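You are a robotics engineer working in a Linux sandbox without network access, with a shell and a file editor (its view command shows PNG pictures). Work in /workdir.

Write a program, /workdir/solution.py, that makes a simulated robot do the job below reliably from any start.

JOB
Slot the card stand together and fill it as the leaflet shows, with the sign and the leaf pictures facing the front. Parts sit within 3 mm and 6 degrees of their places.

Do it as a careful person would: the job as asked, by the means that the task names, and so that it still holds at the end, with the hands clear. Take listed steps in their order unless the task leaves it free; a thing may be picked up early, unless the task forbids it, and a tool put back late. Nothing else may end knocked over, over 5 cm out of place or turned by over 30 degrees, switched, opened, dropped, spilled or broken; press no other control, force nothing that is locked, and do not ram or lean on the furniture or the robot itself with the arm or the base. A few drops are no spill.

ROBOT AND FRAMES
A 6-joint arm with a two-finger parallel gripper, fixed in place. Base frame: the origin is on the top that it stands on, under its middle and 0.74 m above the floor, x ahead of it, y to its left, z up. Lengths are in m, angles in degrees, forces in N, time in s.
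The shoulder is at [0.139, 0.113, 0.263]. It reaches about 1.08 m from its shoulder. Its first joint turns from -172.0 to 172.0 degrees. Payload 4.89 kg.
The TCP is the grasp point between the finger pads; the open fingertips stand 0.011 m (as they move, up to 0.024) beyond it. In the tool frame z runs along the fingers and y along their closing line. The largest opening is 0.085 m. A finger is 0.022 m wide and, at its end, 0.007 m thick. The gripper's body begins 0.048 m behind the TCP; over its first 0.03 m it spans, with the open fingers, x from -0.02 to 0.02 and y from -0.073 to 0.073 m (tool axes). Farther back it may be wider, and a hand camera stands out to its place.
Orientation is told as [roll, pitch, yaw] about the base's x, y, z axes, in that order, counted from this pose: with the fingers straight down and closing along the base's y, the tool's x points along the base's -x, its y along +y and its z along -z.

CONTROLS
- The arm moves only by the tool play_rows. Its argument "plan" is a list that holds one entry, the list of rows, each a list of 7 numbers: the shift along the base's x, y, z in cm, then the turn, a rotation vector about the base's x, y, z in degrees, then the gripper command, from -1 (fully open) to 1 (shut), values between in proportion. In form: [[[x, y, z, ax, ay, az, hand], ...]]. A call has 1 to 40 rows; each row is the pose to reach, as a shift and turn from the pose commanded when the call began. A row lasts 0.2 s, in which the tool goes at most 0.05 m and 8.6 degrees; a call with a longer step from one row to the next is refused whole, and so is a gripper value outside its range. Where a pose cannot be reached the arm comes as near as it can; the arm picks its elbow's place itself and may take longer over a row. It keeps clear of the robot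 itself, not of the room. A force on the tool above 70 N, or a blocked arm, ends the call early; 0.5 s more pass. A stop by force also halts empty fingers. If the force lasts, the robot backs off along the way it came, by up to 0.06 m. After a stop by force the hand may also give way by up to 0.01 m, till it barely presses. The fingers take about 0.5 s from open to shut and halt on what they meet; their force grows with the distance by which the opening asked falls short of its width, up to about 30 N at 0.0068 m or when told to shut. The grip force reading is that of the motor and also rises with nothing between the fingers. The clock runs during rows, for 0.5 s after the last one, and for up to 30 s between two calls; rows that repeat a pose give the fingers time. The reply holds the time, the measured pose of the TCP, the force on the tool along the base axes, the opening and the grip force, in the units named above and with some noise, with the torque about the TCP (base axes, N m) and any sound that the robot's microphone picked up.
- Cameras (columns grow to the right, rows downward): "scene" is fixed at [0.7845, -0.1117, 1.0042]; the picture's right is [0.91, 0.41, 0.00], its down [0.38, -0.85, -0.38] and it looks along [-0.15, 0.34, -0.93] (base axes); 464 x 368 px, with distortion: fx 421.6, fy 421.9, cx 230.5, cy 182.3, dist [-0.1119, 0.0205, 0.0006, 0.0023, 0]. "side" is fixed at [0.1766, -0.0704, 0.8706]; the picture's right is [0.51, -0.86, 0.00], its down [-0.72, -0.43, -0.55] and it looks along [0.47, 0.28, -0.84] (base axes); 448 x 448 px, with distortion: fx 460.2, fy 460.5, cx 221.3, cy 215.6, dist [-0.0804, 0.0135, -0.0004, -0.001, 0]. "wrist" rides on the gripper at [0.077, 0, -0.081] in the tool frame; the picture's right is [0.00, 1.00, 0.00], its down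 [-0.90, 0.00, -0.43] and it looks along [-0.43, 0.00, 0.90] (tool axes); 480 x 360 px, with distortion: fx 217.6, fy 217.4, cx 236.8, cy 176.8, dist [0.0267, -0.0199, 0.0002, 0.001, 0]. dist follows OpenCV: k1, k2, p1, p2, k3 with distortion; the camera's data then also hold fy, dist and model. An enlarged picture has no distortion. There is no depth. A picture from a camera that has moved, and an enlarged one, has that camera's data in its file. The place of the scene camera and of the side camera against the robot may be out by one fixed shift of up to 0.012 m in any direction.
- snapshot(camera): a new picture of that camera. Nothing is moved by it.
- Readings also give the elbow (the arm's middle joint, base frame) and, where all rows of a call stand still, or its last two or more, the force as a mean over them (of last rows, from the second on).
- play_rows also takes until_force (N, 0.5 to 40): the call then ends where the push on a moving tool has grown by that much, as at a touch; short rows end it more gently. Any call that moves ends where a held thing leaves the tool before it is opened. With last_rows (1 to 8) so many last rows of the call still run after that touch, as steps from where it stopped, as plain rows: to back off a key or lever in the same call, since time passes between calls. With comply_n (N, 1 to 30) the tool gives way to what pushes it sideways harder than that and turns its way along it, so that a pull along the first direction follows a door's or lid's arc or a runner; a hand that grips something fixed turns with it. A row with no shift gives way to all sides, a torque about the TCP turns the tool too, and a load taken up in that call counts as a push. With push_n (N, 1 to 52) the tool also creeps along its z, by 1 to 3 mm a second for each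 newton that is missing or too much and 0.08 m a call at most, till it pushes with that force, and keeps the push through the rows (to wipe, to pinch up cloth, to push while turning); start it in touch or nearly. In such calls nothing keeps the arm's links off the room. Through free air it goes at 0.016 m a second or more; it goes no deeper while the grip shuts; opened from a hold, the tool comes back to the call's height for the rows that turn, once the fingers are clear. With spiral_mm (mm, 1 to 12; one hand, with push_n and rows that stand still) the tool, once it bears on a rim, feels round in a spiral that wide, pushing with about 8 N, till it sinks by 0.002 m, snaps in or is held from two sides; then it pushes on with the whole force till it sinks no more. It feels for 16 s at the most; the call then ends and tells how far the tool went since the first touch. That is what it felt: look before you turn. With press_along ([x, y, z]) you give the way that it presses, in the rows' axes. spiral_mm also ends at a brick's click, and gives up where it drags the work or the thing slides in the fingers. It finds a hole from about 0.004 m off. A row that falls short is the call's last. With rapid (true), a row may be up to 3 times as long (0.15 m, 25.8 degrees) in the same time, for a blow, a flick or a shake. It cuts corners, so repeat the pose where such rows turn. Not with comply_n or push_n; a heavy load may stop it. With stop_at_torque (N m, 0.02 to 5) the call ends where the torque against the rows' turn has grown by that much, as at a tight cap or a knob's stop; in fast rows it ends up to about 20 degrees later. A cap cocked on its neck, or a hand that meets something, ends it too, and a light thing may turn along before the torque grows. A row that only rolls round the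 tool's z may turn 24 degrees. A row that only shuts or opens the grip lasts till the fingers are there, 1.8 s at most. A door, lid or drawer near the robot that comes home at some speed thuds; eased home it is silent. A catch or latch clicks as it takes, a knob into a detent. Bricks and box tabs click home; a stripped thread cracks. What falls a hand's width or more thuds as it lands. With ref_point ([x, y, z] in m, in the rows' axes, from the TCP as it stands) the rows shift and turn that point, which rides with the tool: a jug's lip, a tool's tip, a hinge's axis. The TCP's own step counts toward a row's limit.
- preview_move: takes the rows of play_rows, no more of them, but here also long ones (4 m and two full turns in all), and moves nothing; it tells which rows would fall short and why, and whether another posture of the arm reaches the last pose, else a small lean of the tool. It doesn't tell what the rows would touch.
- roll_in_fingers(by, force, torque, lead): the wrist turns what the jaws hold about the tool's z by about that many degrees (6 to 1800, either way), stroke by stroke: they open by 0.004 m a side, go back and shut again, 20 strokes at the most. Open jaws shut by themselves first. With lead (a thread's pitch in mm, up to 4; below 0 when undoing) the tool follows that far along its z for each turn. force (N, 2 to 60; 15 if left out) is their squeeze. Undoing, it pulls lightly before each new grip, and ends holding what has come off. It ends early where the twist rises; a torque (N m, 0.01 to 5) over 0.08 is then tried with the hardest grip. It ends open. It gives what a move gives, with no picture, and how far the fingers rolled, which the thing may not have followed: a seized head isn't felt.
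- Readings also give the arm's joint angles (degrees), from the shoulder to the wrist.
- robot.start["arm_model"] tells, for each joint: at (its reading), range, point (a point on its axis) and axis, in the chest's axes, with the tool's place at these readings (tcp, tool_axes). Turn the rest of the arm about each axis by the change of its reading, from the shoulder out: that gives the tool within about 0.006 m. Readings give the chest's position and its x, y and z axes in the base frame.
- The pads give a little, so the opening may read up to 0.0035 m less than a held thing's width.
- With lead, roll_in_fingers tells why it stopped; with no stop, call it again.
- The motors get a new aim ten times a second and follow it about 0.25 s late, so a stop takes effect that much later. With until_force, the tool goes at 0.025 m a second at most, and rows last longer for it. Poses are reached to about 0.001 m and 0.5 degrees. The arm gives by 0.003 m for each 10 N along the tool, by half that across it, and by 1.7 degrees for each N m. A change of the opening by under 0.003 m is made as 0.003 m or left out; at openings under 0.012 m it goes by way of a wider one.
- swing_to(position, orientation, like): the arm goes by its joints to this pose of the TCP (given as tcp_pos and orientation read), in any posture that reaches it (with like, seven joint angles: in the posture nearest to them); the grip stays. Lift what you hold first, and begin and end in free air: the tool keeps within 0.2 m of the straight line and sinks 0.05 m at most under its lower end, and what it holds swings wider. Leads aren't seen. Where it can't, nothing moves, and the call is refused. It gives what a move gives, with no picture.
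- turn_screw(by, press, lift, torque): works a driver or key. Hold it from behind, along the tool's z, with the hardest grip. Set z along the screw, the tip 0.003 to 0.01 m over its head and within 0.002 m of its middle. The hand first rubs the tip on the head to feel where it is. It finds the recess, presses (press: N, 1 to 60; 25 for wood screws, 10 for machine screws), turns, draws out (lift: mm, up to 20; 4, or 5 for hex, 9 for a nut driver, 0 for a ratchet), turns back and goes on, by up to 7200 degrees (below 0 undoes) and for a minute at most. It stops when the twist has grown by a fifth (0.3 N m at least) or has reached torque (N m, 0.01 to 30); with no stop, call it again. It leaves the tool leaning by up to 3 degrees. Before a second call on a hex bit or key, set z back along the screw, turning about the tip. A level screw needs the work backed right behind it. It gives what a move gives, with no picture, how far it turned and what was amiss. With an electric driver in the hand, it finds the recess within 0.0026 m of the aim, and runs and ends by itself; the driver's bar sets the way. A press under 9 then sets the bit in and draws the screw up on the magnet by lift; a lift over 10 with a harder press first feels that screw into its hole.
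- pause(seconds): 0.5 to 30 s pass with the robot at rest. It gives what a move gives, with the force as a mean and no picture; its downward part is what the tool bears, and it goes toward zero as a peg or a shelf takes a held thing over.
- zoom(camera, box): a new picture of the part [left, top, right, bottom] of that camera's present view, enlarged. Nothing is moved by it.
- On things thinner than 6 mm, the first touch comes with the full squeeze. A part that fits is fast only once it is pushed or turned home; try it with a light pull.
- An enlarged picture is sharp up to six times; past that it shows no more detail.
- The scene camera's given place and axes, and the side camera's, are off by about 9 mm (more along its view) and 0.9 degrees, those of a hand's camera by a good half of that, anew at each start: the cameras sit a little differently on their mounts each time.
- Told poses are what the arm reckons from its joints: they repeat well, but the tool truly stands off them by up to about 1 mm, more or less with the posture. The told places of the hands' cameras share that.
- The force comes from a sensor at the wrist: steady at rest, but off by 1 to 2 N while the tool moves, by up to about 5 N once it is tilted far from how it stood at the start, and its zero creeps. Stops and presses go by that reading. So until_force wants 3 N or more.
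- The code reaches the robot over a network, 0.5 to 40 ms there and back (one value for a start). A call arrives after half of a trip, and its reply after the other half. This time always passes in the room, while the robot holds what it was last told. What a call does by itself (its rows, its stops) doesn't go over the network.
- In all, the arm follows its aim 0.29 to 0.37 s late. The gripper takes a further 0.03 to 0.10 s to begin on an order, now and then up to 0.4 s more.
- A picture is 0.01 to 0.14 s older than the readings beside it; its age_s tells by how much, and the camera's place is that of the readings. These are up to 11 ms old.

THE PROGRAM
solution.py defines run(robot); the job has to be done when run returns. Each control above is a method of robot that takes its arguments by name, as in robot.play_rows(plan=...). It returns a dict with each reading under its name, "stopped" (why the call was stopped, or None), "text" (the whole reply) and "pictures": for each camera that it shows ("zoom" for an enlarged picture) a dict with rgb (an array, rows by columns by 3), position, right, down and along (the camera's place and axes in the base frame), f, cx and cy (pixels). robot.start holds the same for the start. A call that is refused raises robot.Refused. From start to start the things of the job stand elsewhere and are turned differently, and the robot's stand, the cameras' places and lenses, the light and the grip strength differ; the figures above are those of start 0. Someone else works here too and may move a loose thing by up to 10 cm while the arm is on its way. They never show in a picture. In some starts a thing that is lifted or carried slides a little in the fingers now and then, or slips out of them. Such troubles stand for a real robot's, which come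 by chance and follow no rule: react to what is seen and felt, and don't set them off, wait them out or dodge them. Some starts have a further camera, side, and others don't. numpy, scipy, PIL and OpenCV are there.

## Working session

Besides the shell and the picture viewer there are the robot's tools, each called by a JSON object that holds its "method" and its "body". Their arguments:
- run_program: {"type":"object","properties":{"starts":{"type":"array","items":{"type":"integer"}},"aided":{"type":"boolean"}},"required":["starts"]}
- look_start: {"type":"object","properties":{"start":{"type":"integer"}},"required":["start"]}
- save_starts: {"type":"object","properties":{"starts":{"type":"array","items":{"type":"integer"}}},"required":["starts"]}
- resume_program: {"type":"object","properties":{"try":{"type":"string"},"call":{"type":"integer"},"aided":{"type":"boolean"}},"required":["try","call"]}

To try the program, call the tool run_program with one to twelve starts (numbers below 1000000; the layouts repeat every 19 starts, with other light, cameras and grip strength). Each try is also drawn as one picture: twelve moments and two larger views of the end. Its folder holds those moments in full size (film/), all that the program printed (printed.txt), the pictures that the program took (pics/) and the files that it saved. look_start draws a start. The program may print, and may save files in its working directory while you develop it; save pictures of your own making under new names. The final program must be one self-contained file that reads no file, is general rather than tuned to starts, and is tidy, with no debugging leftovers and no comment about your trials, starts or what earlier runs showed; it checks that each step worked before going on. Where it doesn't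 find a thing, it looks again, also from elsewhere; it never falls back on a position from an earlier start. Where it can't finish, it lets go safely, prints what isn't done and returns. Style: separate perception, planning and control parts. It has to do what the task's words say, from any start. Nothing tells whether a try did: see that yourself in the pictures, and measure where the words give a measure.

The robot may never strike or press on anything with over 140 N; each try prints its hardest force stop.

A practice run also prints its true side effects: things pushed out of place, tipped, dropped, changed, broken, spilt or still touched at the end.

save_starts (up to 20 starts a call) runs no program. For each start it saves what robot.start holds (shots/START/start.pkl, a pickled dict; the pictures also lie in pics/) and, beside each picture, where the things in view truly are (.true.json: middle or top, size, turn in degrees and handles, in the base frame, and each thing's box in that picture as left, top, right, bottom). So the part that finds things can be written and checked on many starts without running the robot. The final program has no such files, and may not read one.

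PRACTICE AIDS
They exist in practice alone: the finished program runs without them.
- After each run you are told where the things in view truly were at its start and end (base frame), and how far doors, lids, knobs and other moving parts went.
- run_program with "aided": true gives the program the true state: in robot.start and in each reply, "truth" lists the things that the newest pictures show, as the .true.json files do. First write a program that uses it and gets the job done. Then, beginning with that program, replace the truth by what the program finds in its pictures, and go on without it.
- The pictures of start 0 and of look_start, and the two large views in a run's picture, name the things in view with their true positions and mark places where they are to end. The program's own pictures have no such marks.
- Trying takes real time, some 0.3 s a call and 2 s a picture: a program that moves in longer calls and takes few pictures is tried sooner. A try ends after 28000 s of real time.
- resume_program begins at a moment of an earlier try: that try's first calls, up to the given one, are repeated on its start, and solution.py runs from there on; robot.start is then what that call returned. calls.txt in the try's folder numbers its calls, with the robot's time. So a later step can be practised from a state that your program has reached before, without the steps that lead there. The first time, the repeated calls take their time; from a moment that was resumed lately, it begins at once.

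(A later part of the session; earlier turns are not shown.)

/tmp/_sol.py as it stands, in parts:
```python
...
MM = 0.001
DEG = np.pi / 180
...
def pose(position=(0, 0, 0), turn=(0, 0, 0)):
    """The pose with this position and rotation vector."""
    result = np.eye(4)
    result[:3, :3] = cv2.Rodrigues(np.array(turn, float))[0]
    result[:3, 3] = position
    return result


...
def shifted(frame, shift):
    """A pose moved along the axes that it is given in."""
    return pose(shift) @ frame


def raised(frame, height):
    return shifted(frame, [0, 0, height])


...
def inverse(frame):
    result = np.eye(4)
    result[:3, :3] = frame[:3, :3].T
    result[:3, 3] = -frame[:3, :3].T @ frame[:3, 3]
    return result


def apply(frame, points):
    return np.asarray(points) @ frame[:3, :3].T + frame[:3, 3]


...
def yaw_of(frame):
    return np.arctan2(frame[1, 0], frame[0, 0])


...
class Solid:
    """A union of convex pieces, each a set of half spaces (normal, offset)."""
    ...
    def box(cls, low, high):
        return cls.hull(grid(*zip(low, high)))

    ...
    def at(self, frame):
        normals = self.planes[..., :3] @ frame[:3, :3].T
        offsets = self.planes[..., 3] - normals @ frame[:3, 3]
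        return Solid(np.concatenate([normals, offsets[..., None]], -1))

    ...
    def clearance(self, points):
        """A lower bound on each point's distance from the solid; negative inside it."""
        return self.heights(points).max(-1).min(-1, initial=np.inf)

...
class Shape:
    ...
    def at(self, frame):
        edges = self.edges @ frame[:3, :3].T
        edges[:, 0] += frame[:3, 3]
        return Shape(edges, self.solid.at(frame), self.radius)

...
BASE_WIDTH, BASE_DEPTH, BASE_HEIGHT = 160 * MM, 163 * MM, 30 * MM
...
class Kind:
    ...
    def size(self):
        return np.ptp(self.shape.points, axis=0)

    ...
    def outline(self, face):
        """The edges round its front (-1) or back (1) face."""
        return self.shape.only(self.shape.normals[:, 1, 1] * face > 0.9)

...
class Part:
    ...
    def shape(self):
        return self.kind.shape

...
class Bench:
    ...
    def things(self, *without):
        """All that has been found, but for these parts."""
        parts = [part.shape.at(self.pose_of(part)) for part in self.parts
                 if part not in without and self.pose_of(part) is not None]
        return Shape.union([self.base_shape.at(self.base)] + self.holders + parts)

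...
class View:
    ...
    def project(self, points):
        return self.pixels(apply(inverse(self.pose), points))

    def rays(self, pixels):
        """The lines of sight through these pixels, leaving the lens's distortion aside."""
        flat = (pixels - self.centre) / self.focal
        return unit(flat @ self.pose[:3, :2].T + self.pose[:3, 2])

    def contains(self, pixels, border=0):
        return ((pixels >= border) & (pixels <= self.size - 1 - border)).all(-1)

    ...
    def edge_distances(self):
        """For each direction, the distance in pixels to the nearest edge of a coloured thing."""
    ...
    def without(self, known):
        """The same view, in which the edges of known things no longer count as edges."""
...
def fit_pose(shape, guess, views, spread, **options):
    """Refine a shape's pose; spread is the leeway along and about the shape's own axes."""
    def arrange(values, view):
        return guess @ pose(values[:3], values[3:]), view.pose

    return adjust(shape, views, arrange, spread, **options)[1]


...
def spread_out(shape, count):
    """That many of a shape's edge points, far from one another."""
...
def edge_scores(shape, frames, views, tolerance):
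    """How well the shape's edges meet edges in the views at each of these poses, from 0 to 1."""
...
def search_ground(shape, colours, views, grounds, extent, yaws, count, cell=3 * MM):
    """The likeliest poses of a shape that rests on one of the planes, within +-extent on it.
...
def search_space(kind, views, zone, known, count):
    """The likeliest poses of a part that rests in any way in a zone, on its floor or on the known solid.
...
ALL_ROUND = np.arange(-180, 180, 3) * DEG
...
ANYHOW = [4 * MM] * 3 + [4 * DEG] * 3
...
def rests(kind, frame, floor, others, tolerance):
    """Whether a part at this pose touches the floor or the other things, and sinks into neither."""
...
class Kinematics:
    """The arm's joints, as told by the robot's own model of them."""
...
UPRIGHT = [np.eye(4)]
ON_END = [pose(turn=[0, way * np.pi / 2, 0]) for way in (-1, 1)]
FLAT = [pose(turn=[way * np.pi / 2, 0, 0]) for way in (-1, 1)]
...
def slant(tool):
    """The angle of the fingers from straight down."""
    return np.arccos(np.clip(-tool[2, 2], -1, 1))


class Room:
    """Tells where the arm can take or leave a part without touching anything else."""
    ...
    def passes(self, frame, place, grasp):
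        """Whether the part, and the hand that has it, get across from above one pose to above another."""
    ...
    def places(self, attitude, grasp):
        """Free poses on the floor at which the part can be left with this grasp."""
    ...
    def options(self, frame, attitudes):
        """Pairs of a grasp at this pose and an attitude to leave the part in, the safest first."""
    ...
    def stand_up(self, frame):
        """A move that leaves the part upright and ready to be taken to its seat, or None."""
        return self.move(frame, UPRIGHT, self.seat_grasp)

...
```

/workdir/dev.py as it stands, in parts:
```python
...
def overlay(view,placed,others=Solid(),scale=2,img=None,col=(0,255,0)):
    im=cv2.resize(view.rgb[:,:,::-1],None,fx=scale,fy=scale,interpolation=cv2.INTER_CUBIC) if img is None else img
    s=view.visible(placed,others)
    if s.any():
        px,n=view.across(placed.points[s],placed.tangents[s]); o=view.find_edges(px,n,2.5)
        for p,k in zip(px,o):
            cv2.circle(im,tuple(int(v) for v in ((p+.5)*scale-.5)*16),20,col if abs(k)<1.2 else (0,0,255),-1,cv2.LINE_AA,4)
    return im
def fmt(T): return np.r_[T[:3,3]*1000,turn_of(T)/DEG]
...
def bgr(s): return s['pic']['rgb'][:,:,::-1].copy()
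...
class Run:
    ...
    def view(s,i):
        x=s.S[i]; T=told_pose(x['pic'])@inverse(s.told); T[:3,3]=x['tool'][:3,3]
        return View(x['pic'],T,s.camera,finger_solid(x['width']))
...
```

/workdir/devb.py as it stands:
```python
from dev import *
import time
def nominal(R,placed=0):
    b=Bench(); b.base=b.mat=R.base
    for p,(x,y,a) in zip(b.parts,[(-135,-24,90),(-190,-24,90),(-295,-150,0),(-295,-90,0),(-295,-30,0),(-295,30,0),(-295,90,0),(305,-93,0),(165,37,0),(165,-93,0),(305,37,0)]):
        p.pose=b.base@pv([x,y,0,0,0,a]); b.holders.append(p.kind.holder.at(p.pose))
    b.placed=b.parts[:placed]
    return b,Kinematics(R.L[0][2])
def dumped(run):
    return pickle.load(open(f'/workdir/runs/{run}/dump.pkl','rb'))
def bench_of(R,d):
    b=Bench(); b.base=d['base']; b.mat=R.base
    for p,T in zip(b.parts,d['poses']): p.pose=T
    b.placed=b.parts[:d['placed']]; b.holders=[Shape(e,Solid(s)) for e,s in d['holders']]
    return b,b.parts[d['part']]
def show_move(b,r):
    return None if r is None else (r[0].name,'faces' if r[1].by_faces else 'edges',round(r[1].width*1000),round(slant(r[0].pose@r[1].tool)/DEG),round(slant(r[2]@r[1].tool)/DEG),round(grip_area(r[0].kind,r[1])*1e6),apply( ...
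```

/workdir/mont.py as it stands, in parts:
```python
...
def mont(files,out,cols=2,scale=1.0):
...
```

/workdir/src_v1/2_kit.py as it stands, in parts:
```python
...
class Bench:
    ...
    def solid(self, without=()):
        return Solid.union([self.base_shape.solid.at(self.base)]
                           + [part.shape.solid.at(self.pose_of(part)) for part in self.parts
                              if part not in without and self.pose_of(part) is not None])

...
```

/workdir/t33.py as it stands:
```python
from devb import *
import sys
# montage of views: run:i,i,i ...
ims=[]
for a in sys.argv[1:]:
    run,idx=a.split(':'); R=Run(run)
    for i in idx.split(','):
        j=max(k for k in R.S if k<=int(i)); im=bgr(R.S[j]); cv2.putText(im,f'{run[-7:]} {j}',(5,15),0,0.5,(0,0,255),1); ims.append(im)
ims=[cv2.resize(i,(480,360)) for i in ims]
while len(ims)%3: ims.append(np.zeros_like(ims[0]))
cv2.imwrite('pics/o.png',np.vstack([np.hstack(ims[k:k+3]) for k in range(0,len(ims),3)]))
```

```bash
cd /workdir; python t35.py 015_start29 332 | cut -c1-170 | awk 'NR<=14 || (NR>31 && NR<45)'; cp pics/o.png pics/o1.png; python t35.py 015_start31 43 | cut -c1-170 | awk 'NR<=14 || (NR>31 && NR<45)'
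```

```text
[{'name': 'red card box', 'centre': [0.762, 0.187, 0.119], 'size': [0.108, 0.015, 0.078], 'yaw': -1.0, 'tilt': 0, 'foot_top_z': [0.08, 0.158]}, {'name': 'yellow card box'
[783.78 383.97 103.18] [ 0.29  0.28 -0.92]
[777.71 365.4  151.68] [ 0.48  0.18 -0.86]
[699.15 329.53 231.78] [ 0.45  0.26 -0.85]
[785.66 380.73 161.1 ] [ 0.51  0.22 -0.83]
[786.46 373.25 145.06] [ 0.49  0.19 -0.85]
[788.4  394.72 133.34] [ 0.47  0.25 -0.85]
[794.64 400.99  78.68] [ 0.43  0.22 -0.87]
[784.89 386.87 174.81] [ 0.52  0.24 -0.82]
[787.94 397.71 154.18] [ 0.49  0.26 -0.83]
[786.73 396.56  94.88] [ 0.43  0.23 -0.87]
[637.32 343.98  93.26] [ 0.99  0.01 -0.1 ]
[769.2  384.27 123.73] [ 0.43  0.22 -0.88]
[792.66 390.2   88.98] [ 0.3   0.29 -0.91]
False [648.14 341.19 131.99] [-0.1   0.26  0.96] 0 | 0.4 86 -4 [647.68 343.4  129.5 ] False
False [648.14 341.19 131.99] [ 0.1   0.26 -0.96] -180 | 0.4 86 -4 [647.66 343.39 129.52] False
False [612.6  337.05 150.14] [-0.96  0.26 -0.1 ] 111 | 0.52 111 1 [612.38 338.65 149.61] False
False [612.6  337.05 150.14] [0.96 0.26 0.1 ] -69 | 0.52 111 1 [612.38 338.64 149.63] False
False [634.51 341.09 133.36] [ 0.1   0.26 -0.96] -180 | 0.56 93 5 [634.09 342.95 131.56] False
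False [634.51 341.09 133.36] [-0.1   0.26  0.96] 0 | 0.56 93 5 [634.1  342.95 131.56] False
False [619.71 337.1  149.42] [-0.96  0.26 -0.1 ] 111 | 0.49 109 1 [619.25 339.37 147.48] False
False [619.71 337.1  149.42] [0.96 0.26 0.1 ] -69 | 0.49 109 1 [619.25 339.37 147.48] False
False [756.59 363.58 167.68] [-0.85  0.43  0.31] 50 | 0.69 88 6 [757.34 363.57 169.22] False
False [756.59 363.58 167.68] [ 0.85  0.43 -0.31] -130 | 0.69 88 6 [757.34 363.57 169.22] False
False [657.22 341.26 131.07] [-0.1   0.26  0.96] 0 | 0.47 100 0 [657.65 342.81 129.62] False
False [657.22 341.26 131.07] [ 0.1   0.26 -0.96] -180 | 0.47 100 0 [657.65 342.81 129.62] False
False [693.56 341.52 127.4 ] [-0.1   0.26  0.96] 0 | 0.38 92 -6 [692.03 341.62 129.18] False
[{'name': 'stepped side', 'centre': [0.803, 0.227, 0.042], 'size': [0.006, 0.13, 0.132], 'yaw': -172.0, 'tilt': 90, 'foot_top_z': [0.039, 0.045]}, {'name': 'stepped side'
[750.37 157.02 267.81] [ 1. -0. -0.]
[769.79 369.76 142.53] [ 0.54  0.28 -0.79]
[712.65 371.08   8.62] [ 1.    0.01 -0.02]
[596.09 372.01   6.81] [1. 0. 0.]
[839.19  42.04   9.19] [ 1. -0. -0.]
[765.86 394.05 113.25] [ 0.5   0.32 -0.81]
[756.58  42.26   9.88] [ 1. -0. -0.]
[786.06 400.47  91.06] [ 0.39  0.39 -0.83]
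[786.9  412.17  85.91] [ 0.5   0.34 -0.79]
[794.56 416.82  73.81] [ 0.5   0.34 -0.8 ]
[773.48 398.99 101.  ] [ 0.5   0.33 -0.8 ]
[849.24  41.9    8.93] [ 1. -0. -0.]
[726.13 378.25 126.07] [ 0.28  0.6  -0.75]
True [718.75 351.36  70.75] [-0.94 -0.34 -0.01] 88 | 0.42 192 -3 [720.83 350.96  70.31] True
True [682.84 351.65  70.31] [-0.94 -0.34 -0.01] 88 | 0.41 163 -4 [682.24 348.43  74.18] True
True [693.1  351.57  70.44] [-0.94 -0.34 -0.01] 88 | 0.4 196 -5 [692.94 350.94  70.51] True
True [723.88 351.32  70.81] [-0.94 -0.34 -0.01] 88 | 0.4 139 -5 [722.2  349.11  72.84] True
True [800.51 351.94  69.8 ] [-0.94  0.34 -0.03] 95 | 0.36 115 -6 [801.48 348.55  73.66] True
True [734.14 351.24  70.94] [-0.94 -0.34 -0.01] 88 | 0.46 190 -2 [734.94 350.63  71.02] True
True [795.39 351.86  69.93] [-0.94  0.34 -0.03] 95 | 0.42 146 -4 [795.03 352.62  68.39] False
True [729.01 351.28  70.88] [-0.94 -0.34 -0.01] 88 | 0.41 182 -2 [728.53 351.17  70.16] True
True [677.71 351.69  70.25] [-0.94 -0.34 -0.01] 88 | 0.43 212 -3 [677.39 350.13  72.34] True
True [743.66 351.17  71.06] [-0.94  0.34  0.01] 88 | 0.38 209 -5 [743.93 350.78  70.85] True
True [672.58 351.73  70.18] [-0.94 -0.34 -0.01] 88 | 0.37 187 -5 [672.33 350.08  72.36] True
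True [713.62 351.4   70.69] [-0.94 -0.34 -0.01] 88 | 0.41 194 -4 [710.45 350.64  71.38] True
True [660.79 351.    71.9 ] [-0.94 -0.34  0.02] 94 | 0.39 208 -5 [659.9  349.92  72.46] True
```

```bash
cd /workdir; cat > t36.py <<'EOF'
from devb import *
R=Run('015_start31'); i=43; d=[d for d in dumped('015_start31') if d['i']==i][0]; b,p=bench_of(R,d)
views=[R.view(k) for k in R.S if i-5<=k<=i]; known=b.things(p); fresh=[v.without(known) for v in views]
best=[]
for way in FLAT:
    for yaw in (-172,-82,8,98):
        g=pose([.803,.227,.042],[0,0,yaw*DEG])@way
        f=fit_pose(p.kind.shape.at(pose(-p.kind.middle)),g,views,ANYHOW,others=known.solid,reaches=(5*MM,3*MM,1.5*MM),slack=.3*MM)
        best.append(f); print(yaw,round(f.support,2),f.count,round(f.merit),fmt(f.pose))
f=max(best,key=lambda f:f.merit); T=f.pose@pose(-p.kind.middle)
print([edge_scores(spread_out(p.kind.outline(s),90),T[None],fresh,2*MM) for s in (-1,1)])
ims=[overlay(v,p.shape.at(T),known.solid,1.5) for v in views]+[cv2.resize(cv2.cvtColor((v.edge_distances.min(0)==0).astype(np.uint8)*255,cv2.COLOR_GRAY2BGR),None,fx=1.5,fy=1.5) for v in fresh]
R=Run('015_start33'); 
mont(ims,'pics/o.png',3)
EOF
python t36.py
```

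```text
-172 0.46 253 -4 [ 804.3   227.76   42.55   -8.49  124.2  -123.43]
-82 0.44 182 -4 [803.48 227.72  40.74 -70.58  62.46 -63.12]
8 0.44 273 -4 [802.05 225.44  45.54 -88.05  -4.78   8.03]
98 0.48 214 -4 [799.7  227.12  40.68 -68.73 -77.8   71.99]
-172 0.45 274 -4 [ 800.73  225.61   45.95    4.18 -119.74 -122.87]
-82 0.39 170 -6 [803.58 227.18  41.56  71.99 -67.96 -61.3 ]
8 0.41 277 -5 [800.59 227.08  44.62  91.25   5.85   5.98]
98 0.45 203 -2 [804.1  226.91  40.56  65.32  74.2   73.8 ]
[array([0.59]), array([0.59])]
```

View /workdir/pics/o.png

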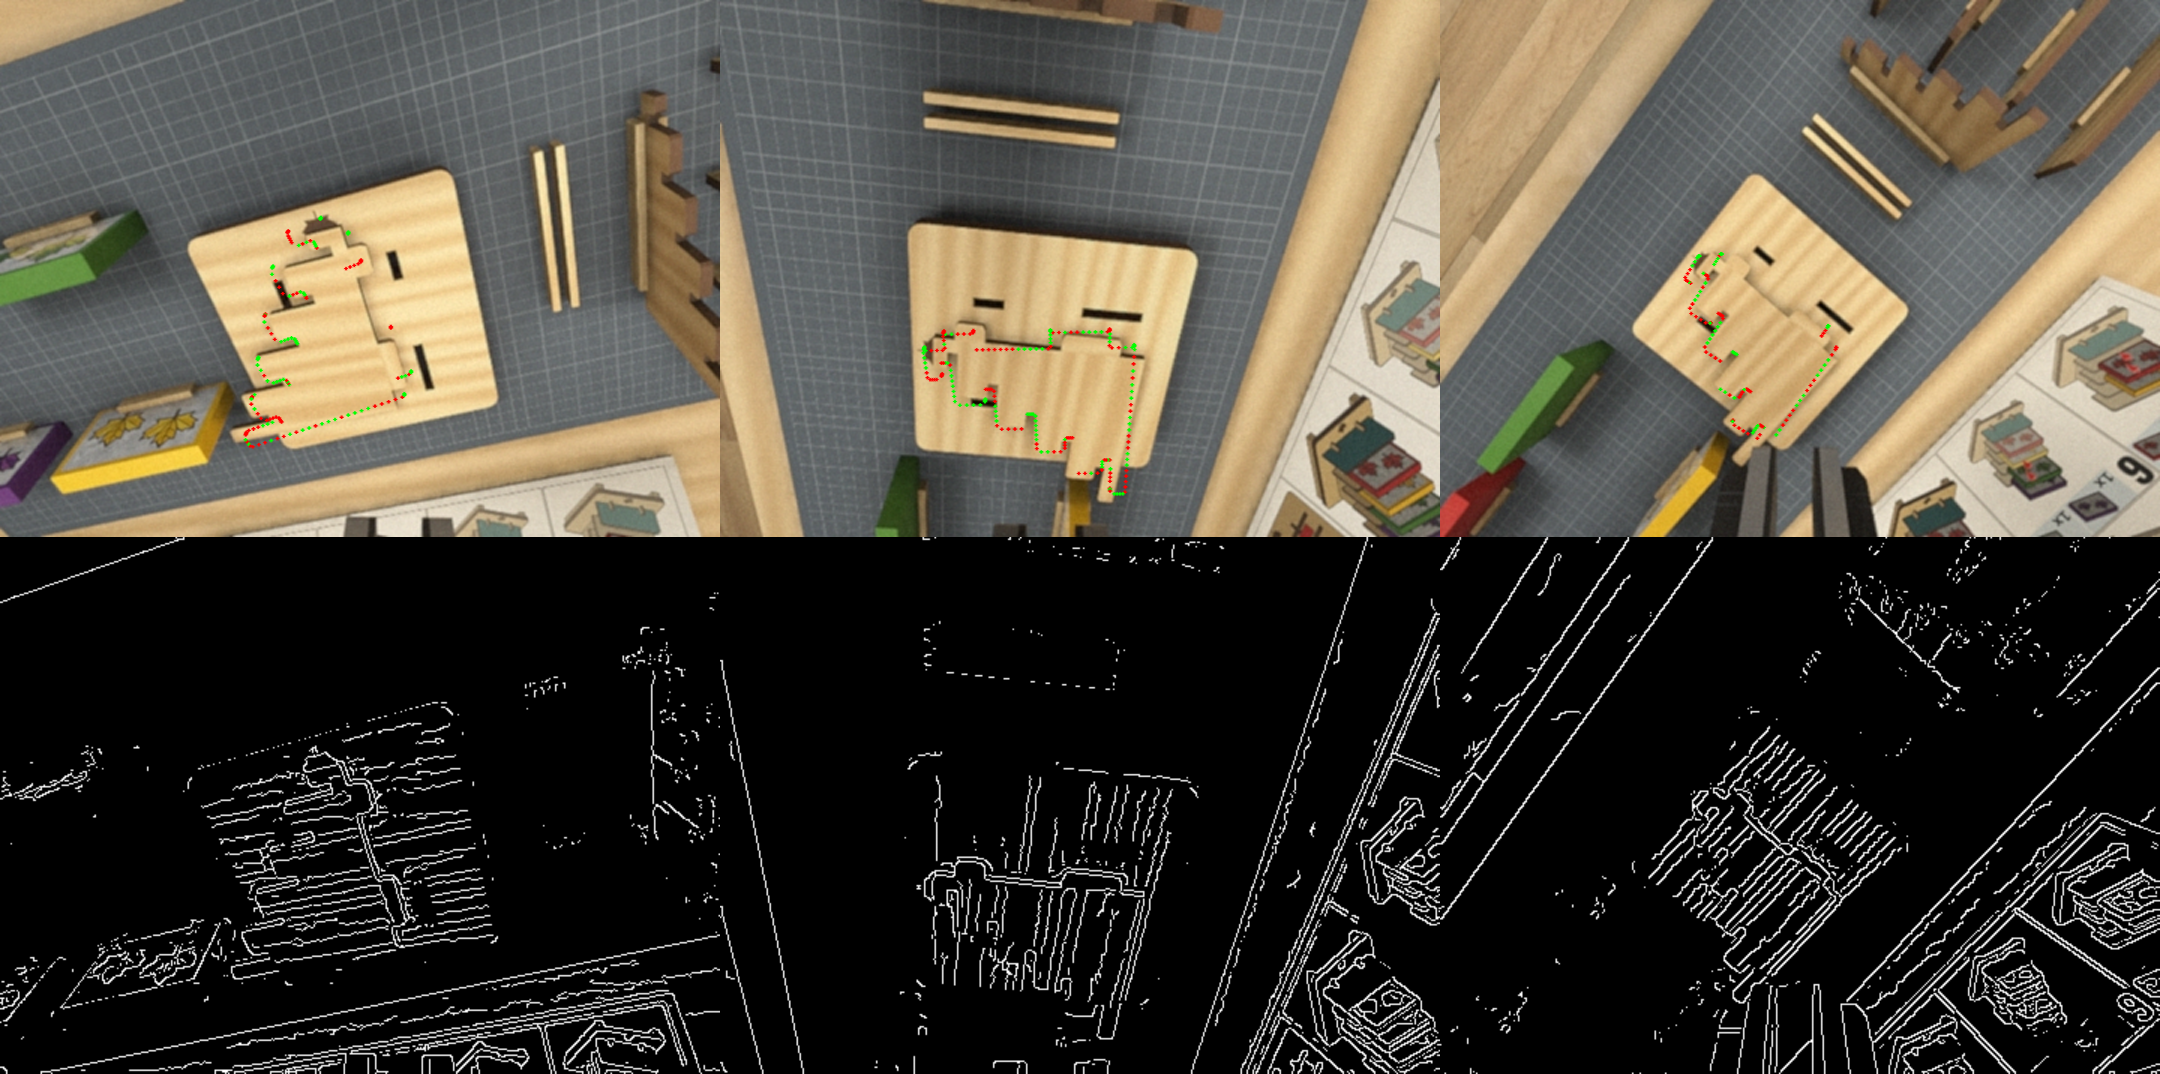

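```bash
cd /workdir; cat > t37.py <<'EOF'
from devb import *
for run,i in (('015_start31',43),('015_start33',43)):
    R=Run(run); d=[d for d in dumped(run) if d['i']==i][0]; b,p=bench_of(R,d)
    views=[R.view(k) for k in R.S if i-5<=k<=i]; known=b.things(p); fresh=[v.without(known) for v in views]
    def rep(G,n):
        for g in G[:n]:
            f=fit_pose(p.kind.shape.at(pose(-p.kind.middle)),g@pose(p.kind.middle),views,ANYHOW,others=known.solid,reaches=(3*MM,1.5*MM),slack=.3*MM)
            print('  ',apply(g,p.kind.middle)*1000,g[2,:3],round(yaw_of(g)/DEG),'|',round(f.support,2),f.count,round(f.merit),f.pose[:3,3]*1000,rests(p.kind,f.pose@pose(-p.kind.middle),b.floor,known.solid,3.5*MM))
    zone=Solid.box([-.25,-.17,-.004],[.25,.1,.1]).at(b.base)
    t=time.time(); G=search_space(p.kind,fresh,zone,known.solid,100); print('space',time.time()-t); rep(G,6)
    for way in FLAT:
        lie=shifted(way@pose(-p.kind.middle),[0,0,p.kind.size[1]/2])
        t=time.time(); G=search_ground(p.shape.at(lie),['wood'],fresh,[raised(b.base,BASE_HEIGHT)],(.1,.1),ALL_ROUND,4); print('ground',time.time()-t); rep([g@lie for g in G],4)
    if run.endswith('33'):
        G=search_space(p.kind,fresh,zone,known.solid,100)
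        f=fit_pose(p.kind.shape.at(pose(-p.kind.middle)),G[0]@pose(p.kind.middle),views,ANYHOW,others=known.solid,reaches=(3*MM,1.5*MM),slack=.3*MM)
        P=apply(f.pose@pose(-p.kind.middle),p.shape.points); c=known.solid.clearance(P); print(c.min(),apply(inverse(b.base),P[c.argmin()]))
EOF
python t37.py
```

```text
space 2.1631038188934326
   [803.36 226.1   41.97] [ 0.    1.   -0.02] 90 | 0.8 391 13 [802.89 226.41  42.27] True
   [803.27 226.61  36.32] [ 0.09  1.   -0.02] 90 | 0.78 395 12 [802.88 226.42  42.29] True
   [802.48 226.58  41.68] [-0.11  0.99  0.07] 86 | 0.77 436 11 [802.96 226.36  41.98] True
   [803.44 226.09  47.65] [-0.09  1.   -0.02] 90 | 0.67 447 4 [803.45 226.84  44.76] True
   [798.31 226.08  47.72] [-0.09  1.   -0.02] 90 | 0.63 415 3 [800.5  226.9   45.42] False
   [804.51 228.91  28.62] [ 0.26  0.97 -0.02] 89 | 0.69 175 7 [804.96 227.23  34.25] False
ground 0.2591266632080078
   [756.94 230.29  41.98] [ 0. -1.  0.] 84 | 0.38 217 -6 [754.65 229.92  43.7 ] True
   [729.94 230.29  41.98] [ 0. -1.  0.] 81 | 0.45 165 -4 [730.62 231.02  39.38] False
   [741.94 227.29  41.98] [ 0. -1.  0.] 90 | 0.57 191 1 [744.27 227.82  37.8 ] False
   [777.94 227.3   41.98] [ 0. -1.  0.] 87 | 0.49 206 -2 [781.42 226.95  39.95] True
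ground 0.24117231369018555
   [801.94 227.3   41.98] [0. 1. 0.] 90 | 0.81 388 13 [802.99 226.4   42.14] True
   [783.94 209.3   41.98] [0. 1. 0.] 84 | 0.39 174 -5 [786.3  208.98  41.23] True
   [771.94 227.3   41.98] [0. 1. 0.] -93 | 0.53 162 0 [775.14 225.49  38.69] False
   [768.94 224.3   41.98] [0. 1. 0.] 84 | 0.35 157 -7 [771.87 224.92  36.63] False
space 2.2641043663024902
   [613.84 204.67  33.27] [-0.01 -0.99  0.14] 82 | 0.76 403 10 [613.66 204.94  33.71] False
   [611.98 204.83  39.72] [-0.1  -0.98  0.15] 82 | 0.76 413 11 [613.6  205.02  33.6 ] False
   [613.15 205.23  27.67] [ 0.08 -0.99  0.14] 81 | 0.76 401 10 [613.65 204.94  33.63] False
   [716.62 207.42  85.28] [-0.56 -0.    0.83] 0 | 0.4 234 -5 [716.53 206.82  86.17] False
   [611.42 205.17  36.71] [ 0.08 -0.99  0.09] 81 | 0.76 400 10 [613.65 204.93  33.65] False
   [716.62 201.74  85.3 ] [-0.56  0.05  0.83] 6 | 0.47 200 -3 [717.08 202.61  84.62] False
ground 0.24561738967895508
   [729.76 225.38  42.36] [ 0. -1.  0.] -86 | 0.48 262 -1 [728.88 225.82  39.51] False
   [742.05 213.68  42.36] [ 0. -1.  0.] 91 | 0.5 142 0 [744.69 214.77  36.14] False
   [726.98 216.31  42.36] [ 0. -1.  0.] 82 | 0.34 168 -6 [726.75 216.31  42.54] True
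   [753.97 216.97  42.36] [ 0. -1.  0.] 88 | 0.45 236 -4 [752.14 215.76  43.67] True
ground 0.23104238510131836
   [724.27 204.24  42.36] [0. 1. 0.] 88 | 0.47 199 -3 [726.4  205.45  37.67] False
   [759.68 229.11  42.36] [0. 1. 0.] -92 | 0.43 164 -4 [758.6  227.98  40.67] False
   [726.91 219.31  42.36] [0. 1. 0.] 82 | 0.4 150 -5 [728.59 219.14  39.29] False
   [780.67 229.63  42.36] [0. 1. 0.] -89 | 0.52 139 0 [782.51 229.93  38.15] False
-0.0062582984841143 [-0.07  0.03  0.02]
```

```bash
cd /workdir; python - <<'EOF'
from devb import *
out=[]
for run in ('015_start34','014_start26','014_start28','015_start30'):
    R=Run(run)
    for i in R.S:
        if R.S[i]['cam']!='wrist': continue
        v=R.view(i); c=apply(R.base,[0,0,.015]); d=v.eye-c; el=np.degrees(np.arcsin(d[2]/np.linalg.norm(d)))
        px=v.project(c[None])[0]
        if v.contains(px,20): out.append((round(el),run,i))
print(sorted(out)[:10])
ims=[]
for el,run,i in sorted(out)[:6]: ims.append(bgr(Run(run).S[i]))
mont(ims,'pics/o.png',3,1.3)
EOF
```

```text
[(15, '014_start26', 59), (15, '015_start34', 437), (16, '014_start26', 113), (23, '015_start34', 226), (33, '014_start26', 299), (33, '015_start30', 209), (36, '015_start34', 423), (37, '014_start28', 157), (37, '014_start28', 158), (43, '014_start26', 148)]
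```

View /workdir/pics/o.png

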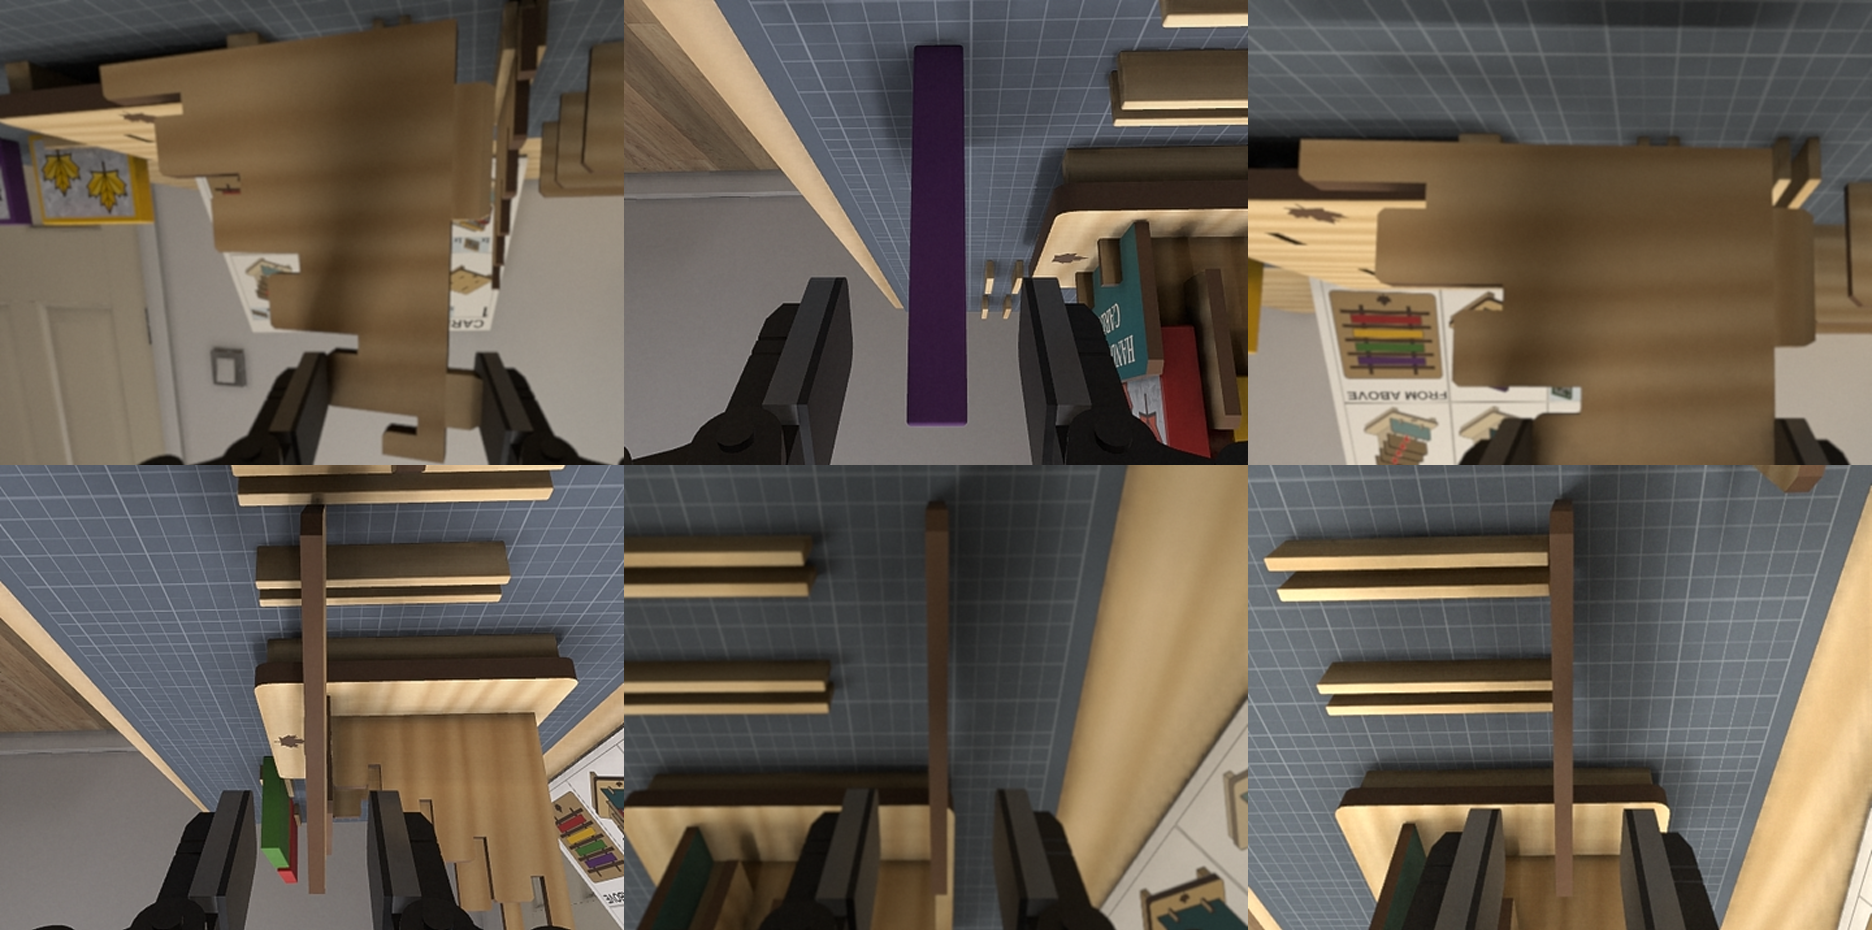

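```bash
cd /workdir; python - <<'EOF'
from devb import *
R=Run('015_start34'); v=R.view(226); d=[d for d in dumped('015_start34') if d['i']<=226][-1]; B=d['base']
def hit(px,axis,val):
    r=v.rays(np.array([px],float))[0]@B[:3,:3]; e=apply(inverse(B),v.eye); return (e+r*(val-e[axis])/r[axis])*1000
f=lambda x,y:((x+.5)/1.3-.5,(y-468+.5)/1.3-.5)
print('plate top',hit(f(416,683),0,-.08),'bottom',hit(f(416,660),0,-.08))
print('runner foot',hit(f(268,641),2,0),hit(f(556,636),2,0))
im=cv2.resize(bgr(R.S[226]),None,fx=3,fy=3,interpolation=cv2.INTER_CUBIC)
def L(v,im,B,a,b):
    p=(v.project(apply(B,np.array([a,b])*MM))+.5)*3-.5; cv2.line(im,tuple(p[0].astype(int).tolist()),tuple(p[1].astype(int).tolist()),(0,255,0),1)
for a,b in (((-80,-70,30),(-80,70,30)),((-80,-70,18),(-80,70,18)),((-72,-73,0),(-72,73,0))): L(v,im,B,a,b)
v=R.view(437); im2=cv2.resize(np.clip(bgr(R.S[437])*1.8,0,255).astype(np.uint8),None,fx=3,fy=3,interpolation=cv2.INTER_CUBIC)
R2=Run('014_start26'); im3=cv2.resize(np.clip(bgr(R2.S[113])*2.2,0,255).astype(np.uint8),None,fx=3,fy=3,interpolation=cv2.INTER_CUBIC)
mont([im[300:700,500:1400],im2[250:650,800:1440]],'pics/o.png',2)
EOF
```

```text
plate top [-80.    -1.5   30.24] bottom [-80.    -0.39  17.33]
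runner foot [-72.68 -75.73   0.  ] [-72.    76.32   0.  ]
```

```bash
cd /workdir; cat > t38.py <<'EOF'
from devb import *
run='015_start34'; R=Run(run); K=Kinematics(R.L[0][2]); d=dumped(run)[-1]; b,p=bench_of(R,d)
room=Room(K,b,p); print(fmt(inverse(b.base)@p.pose))
for att in (ON_END,[p.pose]):
    t=time.time(); opts=list(itertools.islice(room.options(p.pose,att),24)); print(len(opts),time.time()-t)
    for g,a in opts[:8]:
        t=time.time(); pl=list(itertools.islice(room.places(a,g),3))
        print(g.by_faces,round(slant(p.pose@g.tool)/DEG),round(slant(a@g.tool)/DEG),len(pl),[room.passes(p.pose,x,g) for x in pl],round(time.time()-t,1))
EOF
python t38.py; python t33.py 015_start34:431,433,435,453,455,457
```

```text
[229.74 -25.09  78.38 -44.84 174.15   0.28]
24 1.2122364044189453
True 45 45 3 [True, True, True] 0.4
True 45 45 3 [True, True, True] 0.3
True 45 45 3 [True, True, True] 0.3
True 45 45 3 [True, True, True] 0.3
True 60 30 3 [True, True, True] 0.4
True 60 30 3 [True, True, True] 0.3
True 60 30 3 [True, True, True] 0.3
True 45 45 3 [True, True, True] 0.3
24 1.2303156852722168
True 15 15 0 [] 0.0
True 15 15 0 [] 0.0
True 15 15 0 [] 0.0
True 15 15 0 [] 0.0
True 15 15 0 [] 0.0
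True 15 15 0 [] 0.0
True 15 15 0 [] 0.0
True 15 15 0 [] 0.0
```

View /workdir/pics/o.png

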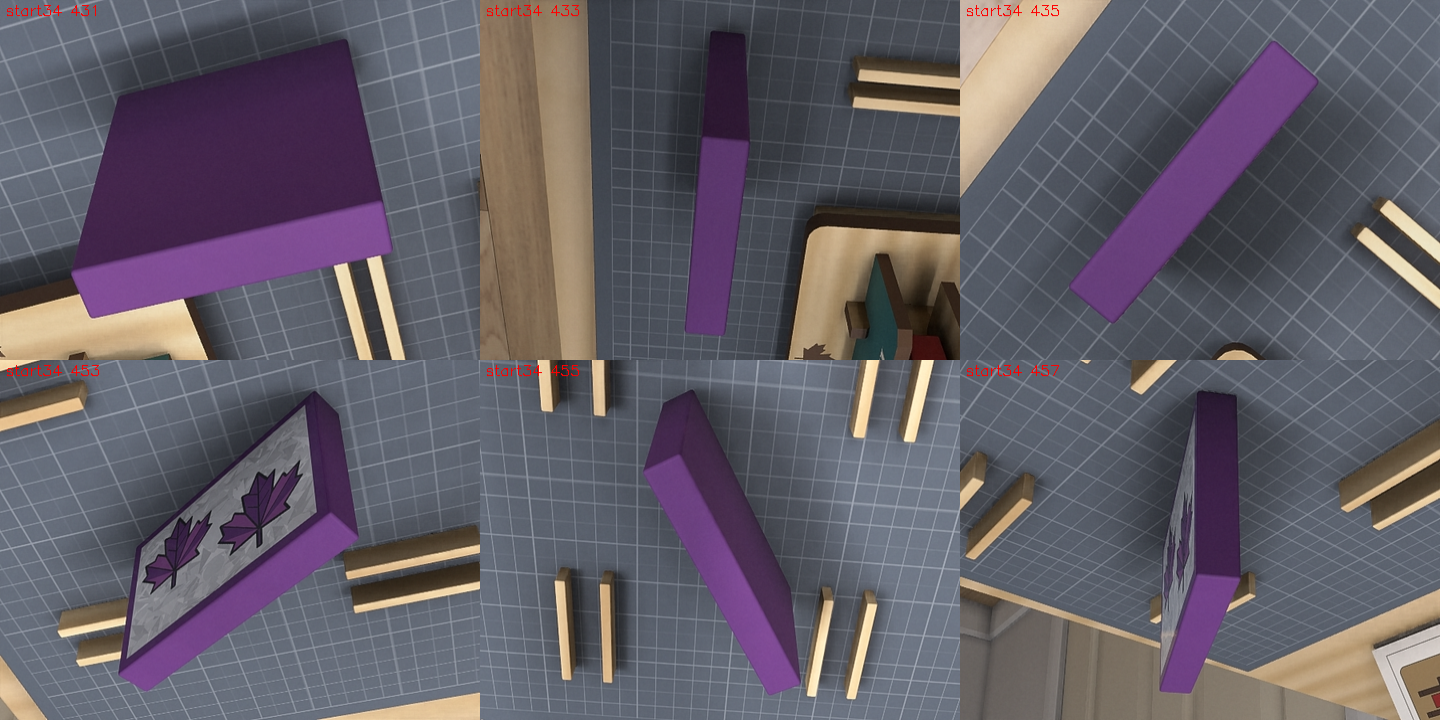

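```bash
cd /workdir; cat > t38.py <<'EOF'
from devb import *
run='015_start34'; R=Run(run); K=Kinematics(R.L[0][2]); d=dumped(run)[-1]; b,p=bench_of(R,d)
room=Room(K,b,p); print([(s*1000).round() for s in room.spots])
opts=list(itertools.islice(room.options(p.pose,ON_END),24))
print([(round(slant(p.pose@g.tool)/DEG),round(slant(a@g.tool)/DEG),int(a[2,0])) for g,a in opts])
g,a=opts[0]
for x in itertools.islice(room.places(a,g),14):
    t=time.time(); o=list(itertools.islice(room.options(x,UPRIGHT),24))
    r=room.stand_up(x)
    print(apply(inverse(b.base)@x,p.kind.middle)*1000,round(np.degrees(np.arctan2(x[1,2],x[0,2]))),len(o),r is not None,round(time.time()-t,1))
EOF
python t38.py
```

```text
[array([234., -24.]), array([-171.,   81.]), array([-111., -129.]), array([-216., -129.]), array([-156., -129.]), array([ -66., -144.]), array([ -21., -144.]), array([  24., -144.]), array([  69., -144.]), array([ 234., -144.])]
[(45, 45, 1), (45, 45, 1), (45, 45, 1), (45, 45, 1), (60, 30, 1), (60, 30, 1), (60, 30, 1), (45, 45, 1), (45, 45, 1), (30, 60, 1), (30, 60, 1), (30, 60, 1), (30, 60, 1), (45, 45, 1), (45, 45, 1), (45, 45, 1), (45, 45, 1), (45, 45, 1), (45, 45, 1), (45, 45, 1), (30, 60, 1), (30, 60, 1), (30, 60, 1), (30, 60, 1)]
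[229.5  -24.83  53.98] 28 0 False 2.7
[229.5  -24.83  53.98] 58 0 False 2.6
[-173.78   86.62   53.98] -2 10 False 5.8
[-173.78   86.62   53.98] 28 1 False 2.4
[-117.14 -124.31   53.98] -62 24 True 2.5
[-117.14 -124.31   53.98] -32 24 True 2.1
[-117.14 -124.31   53.98] -2 24 True 2.4
[-117.14 -124.31   53.98] 28 18 True 4.2
[-117.14 -124.31   53.98] 58 8 False 4.7
[-117.14 -124.31   53.98] 88 24 True 2.0
[-117.14 -124.31   53.98] 118 24 True 2.0
[-117.14 -124.31   53.98] 148 24 True 2.1
[-222.12 -122.63   53.98] -122 24 True 2.0
[-222.12 -122.63   53.98] -92 24 True 2.0
```

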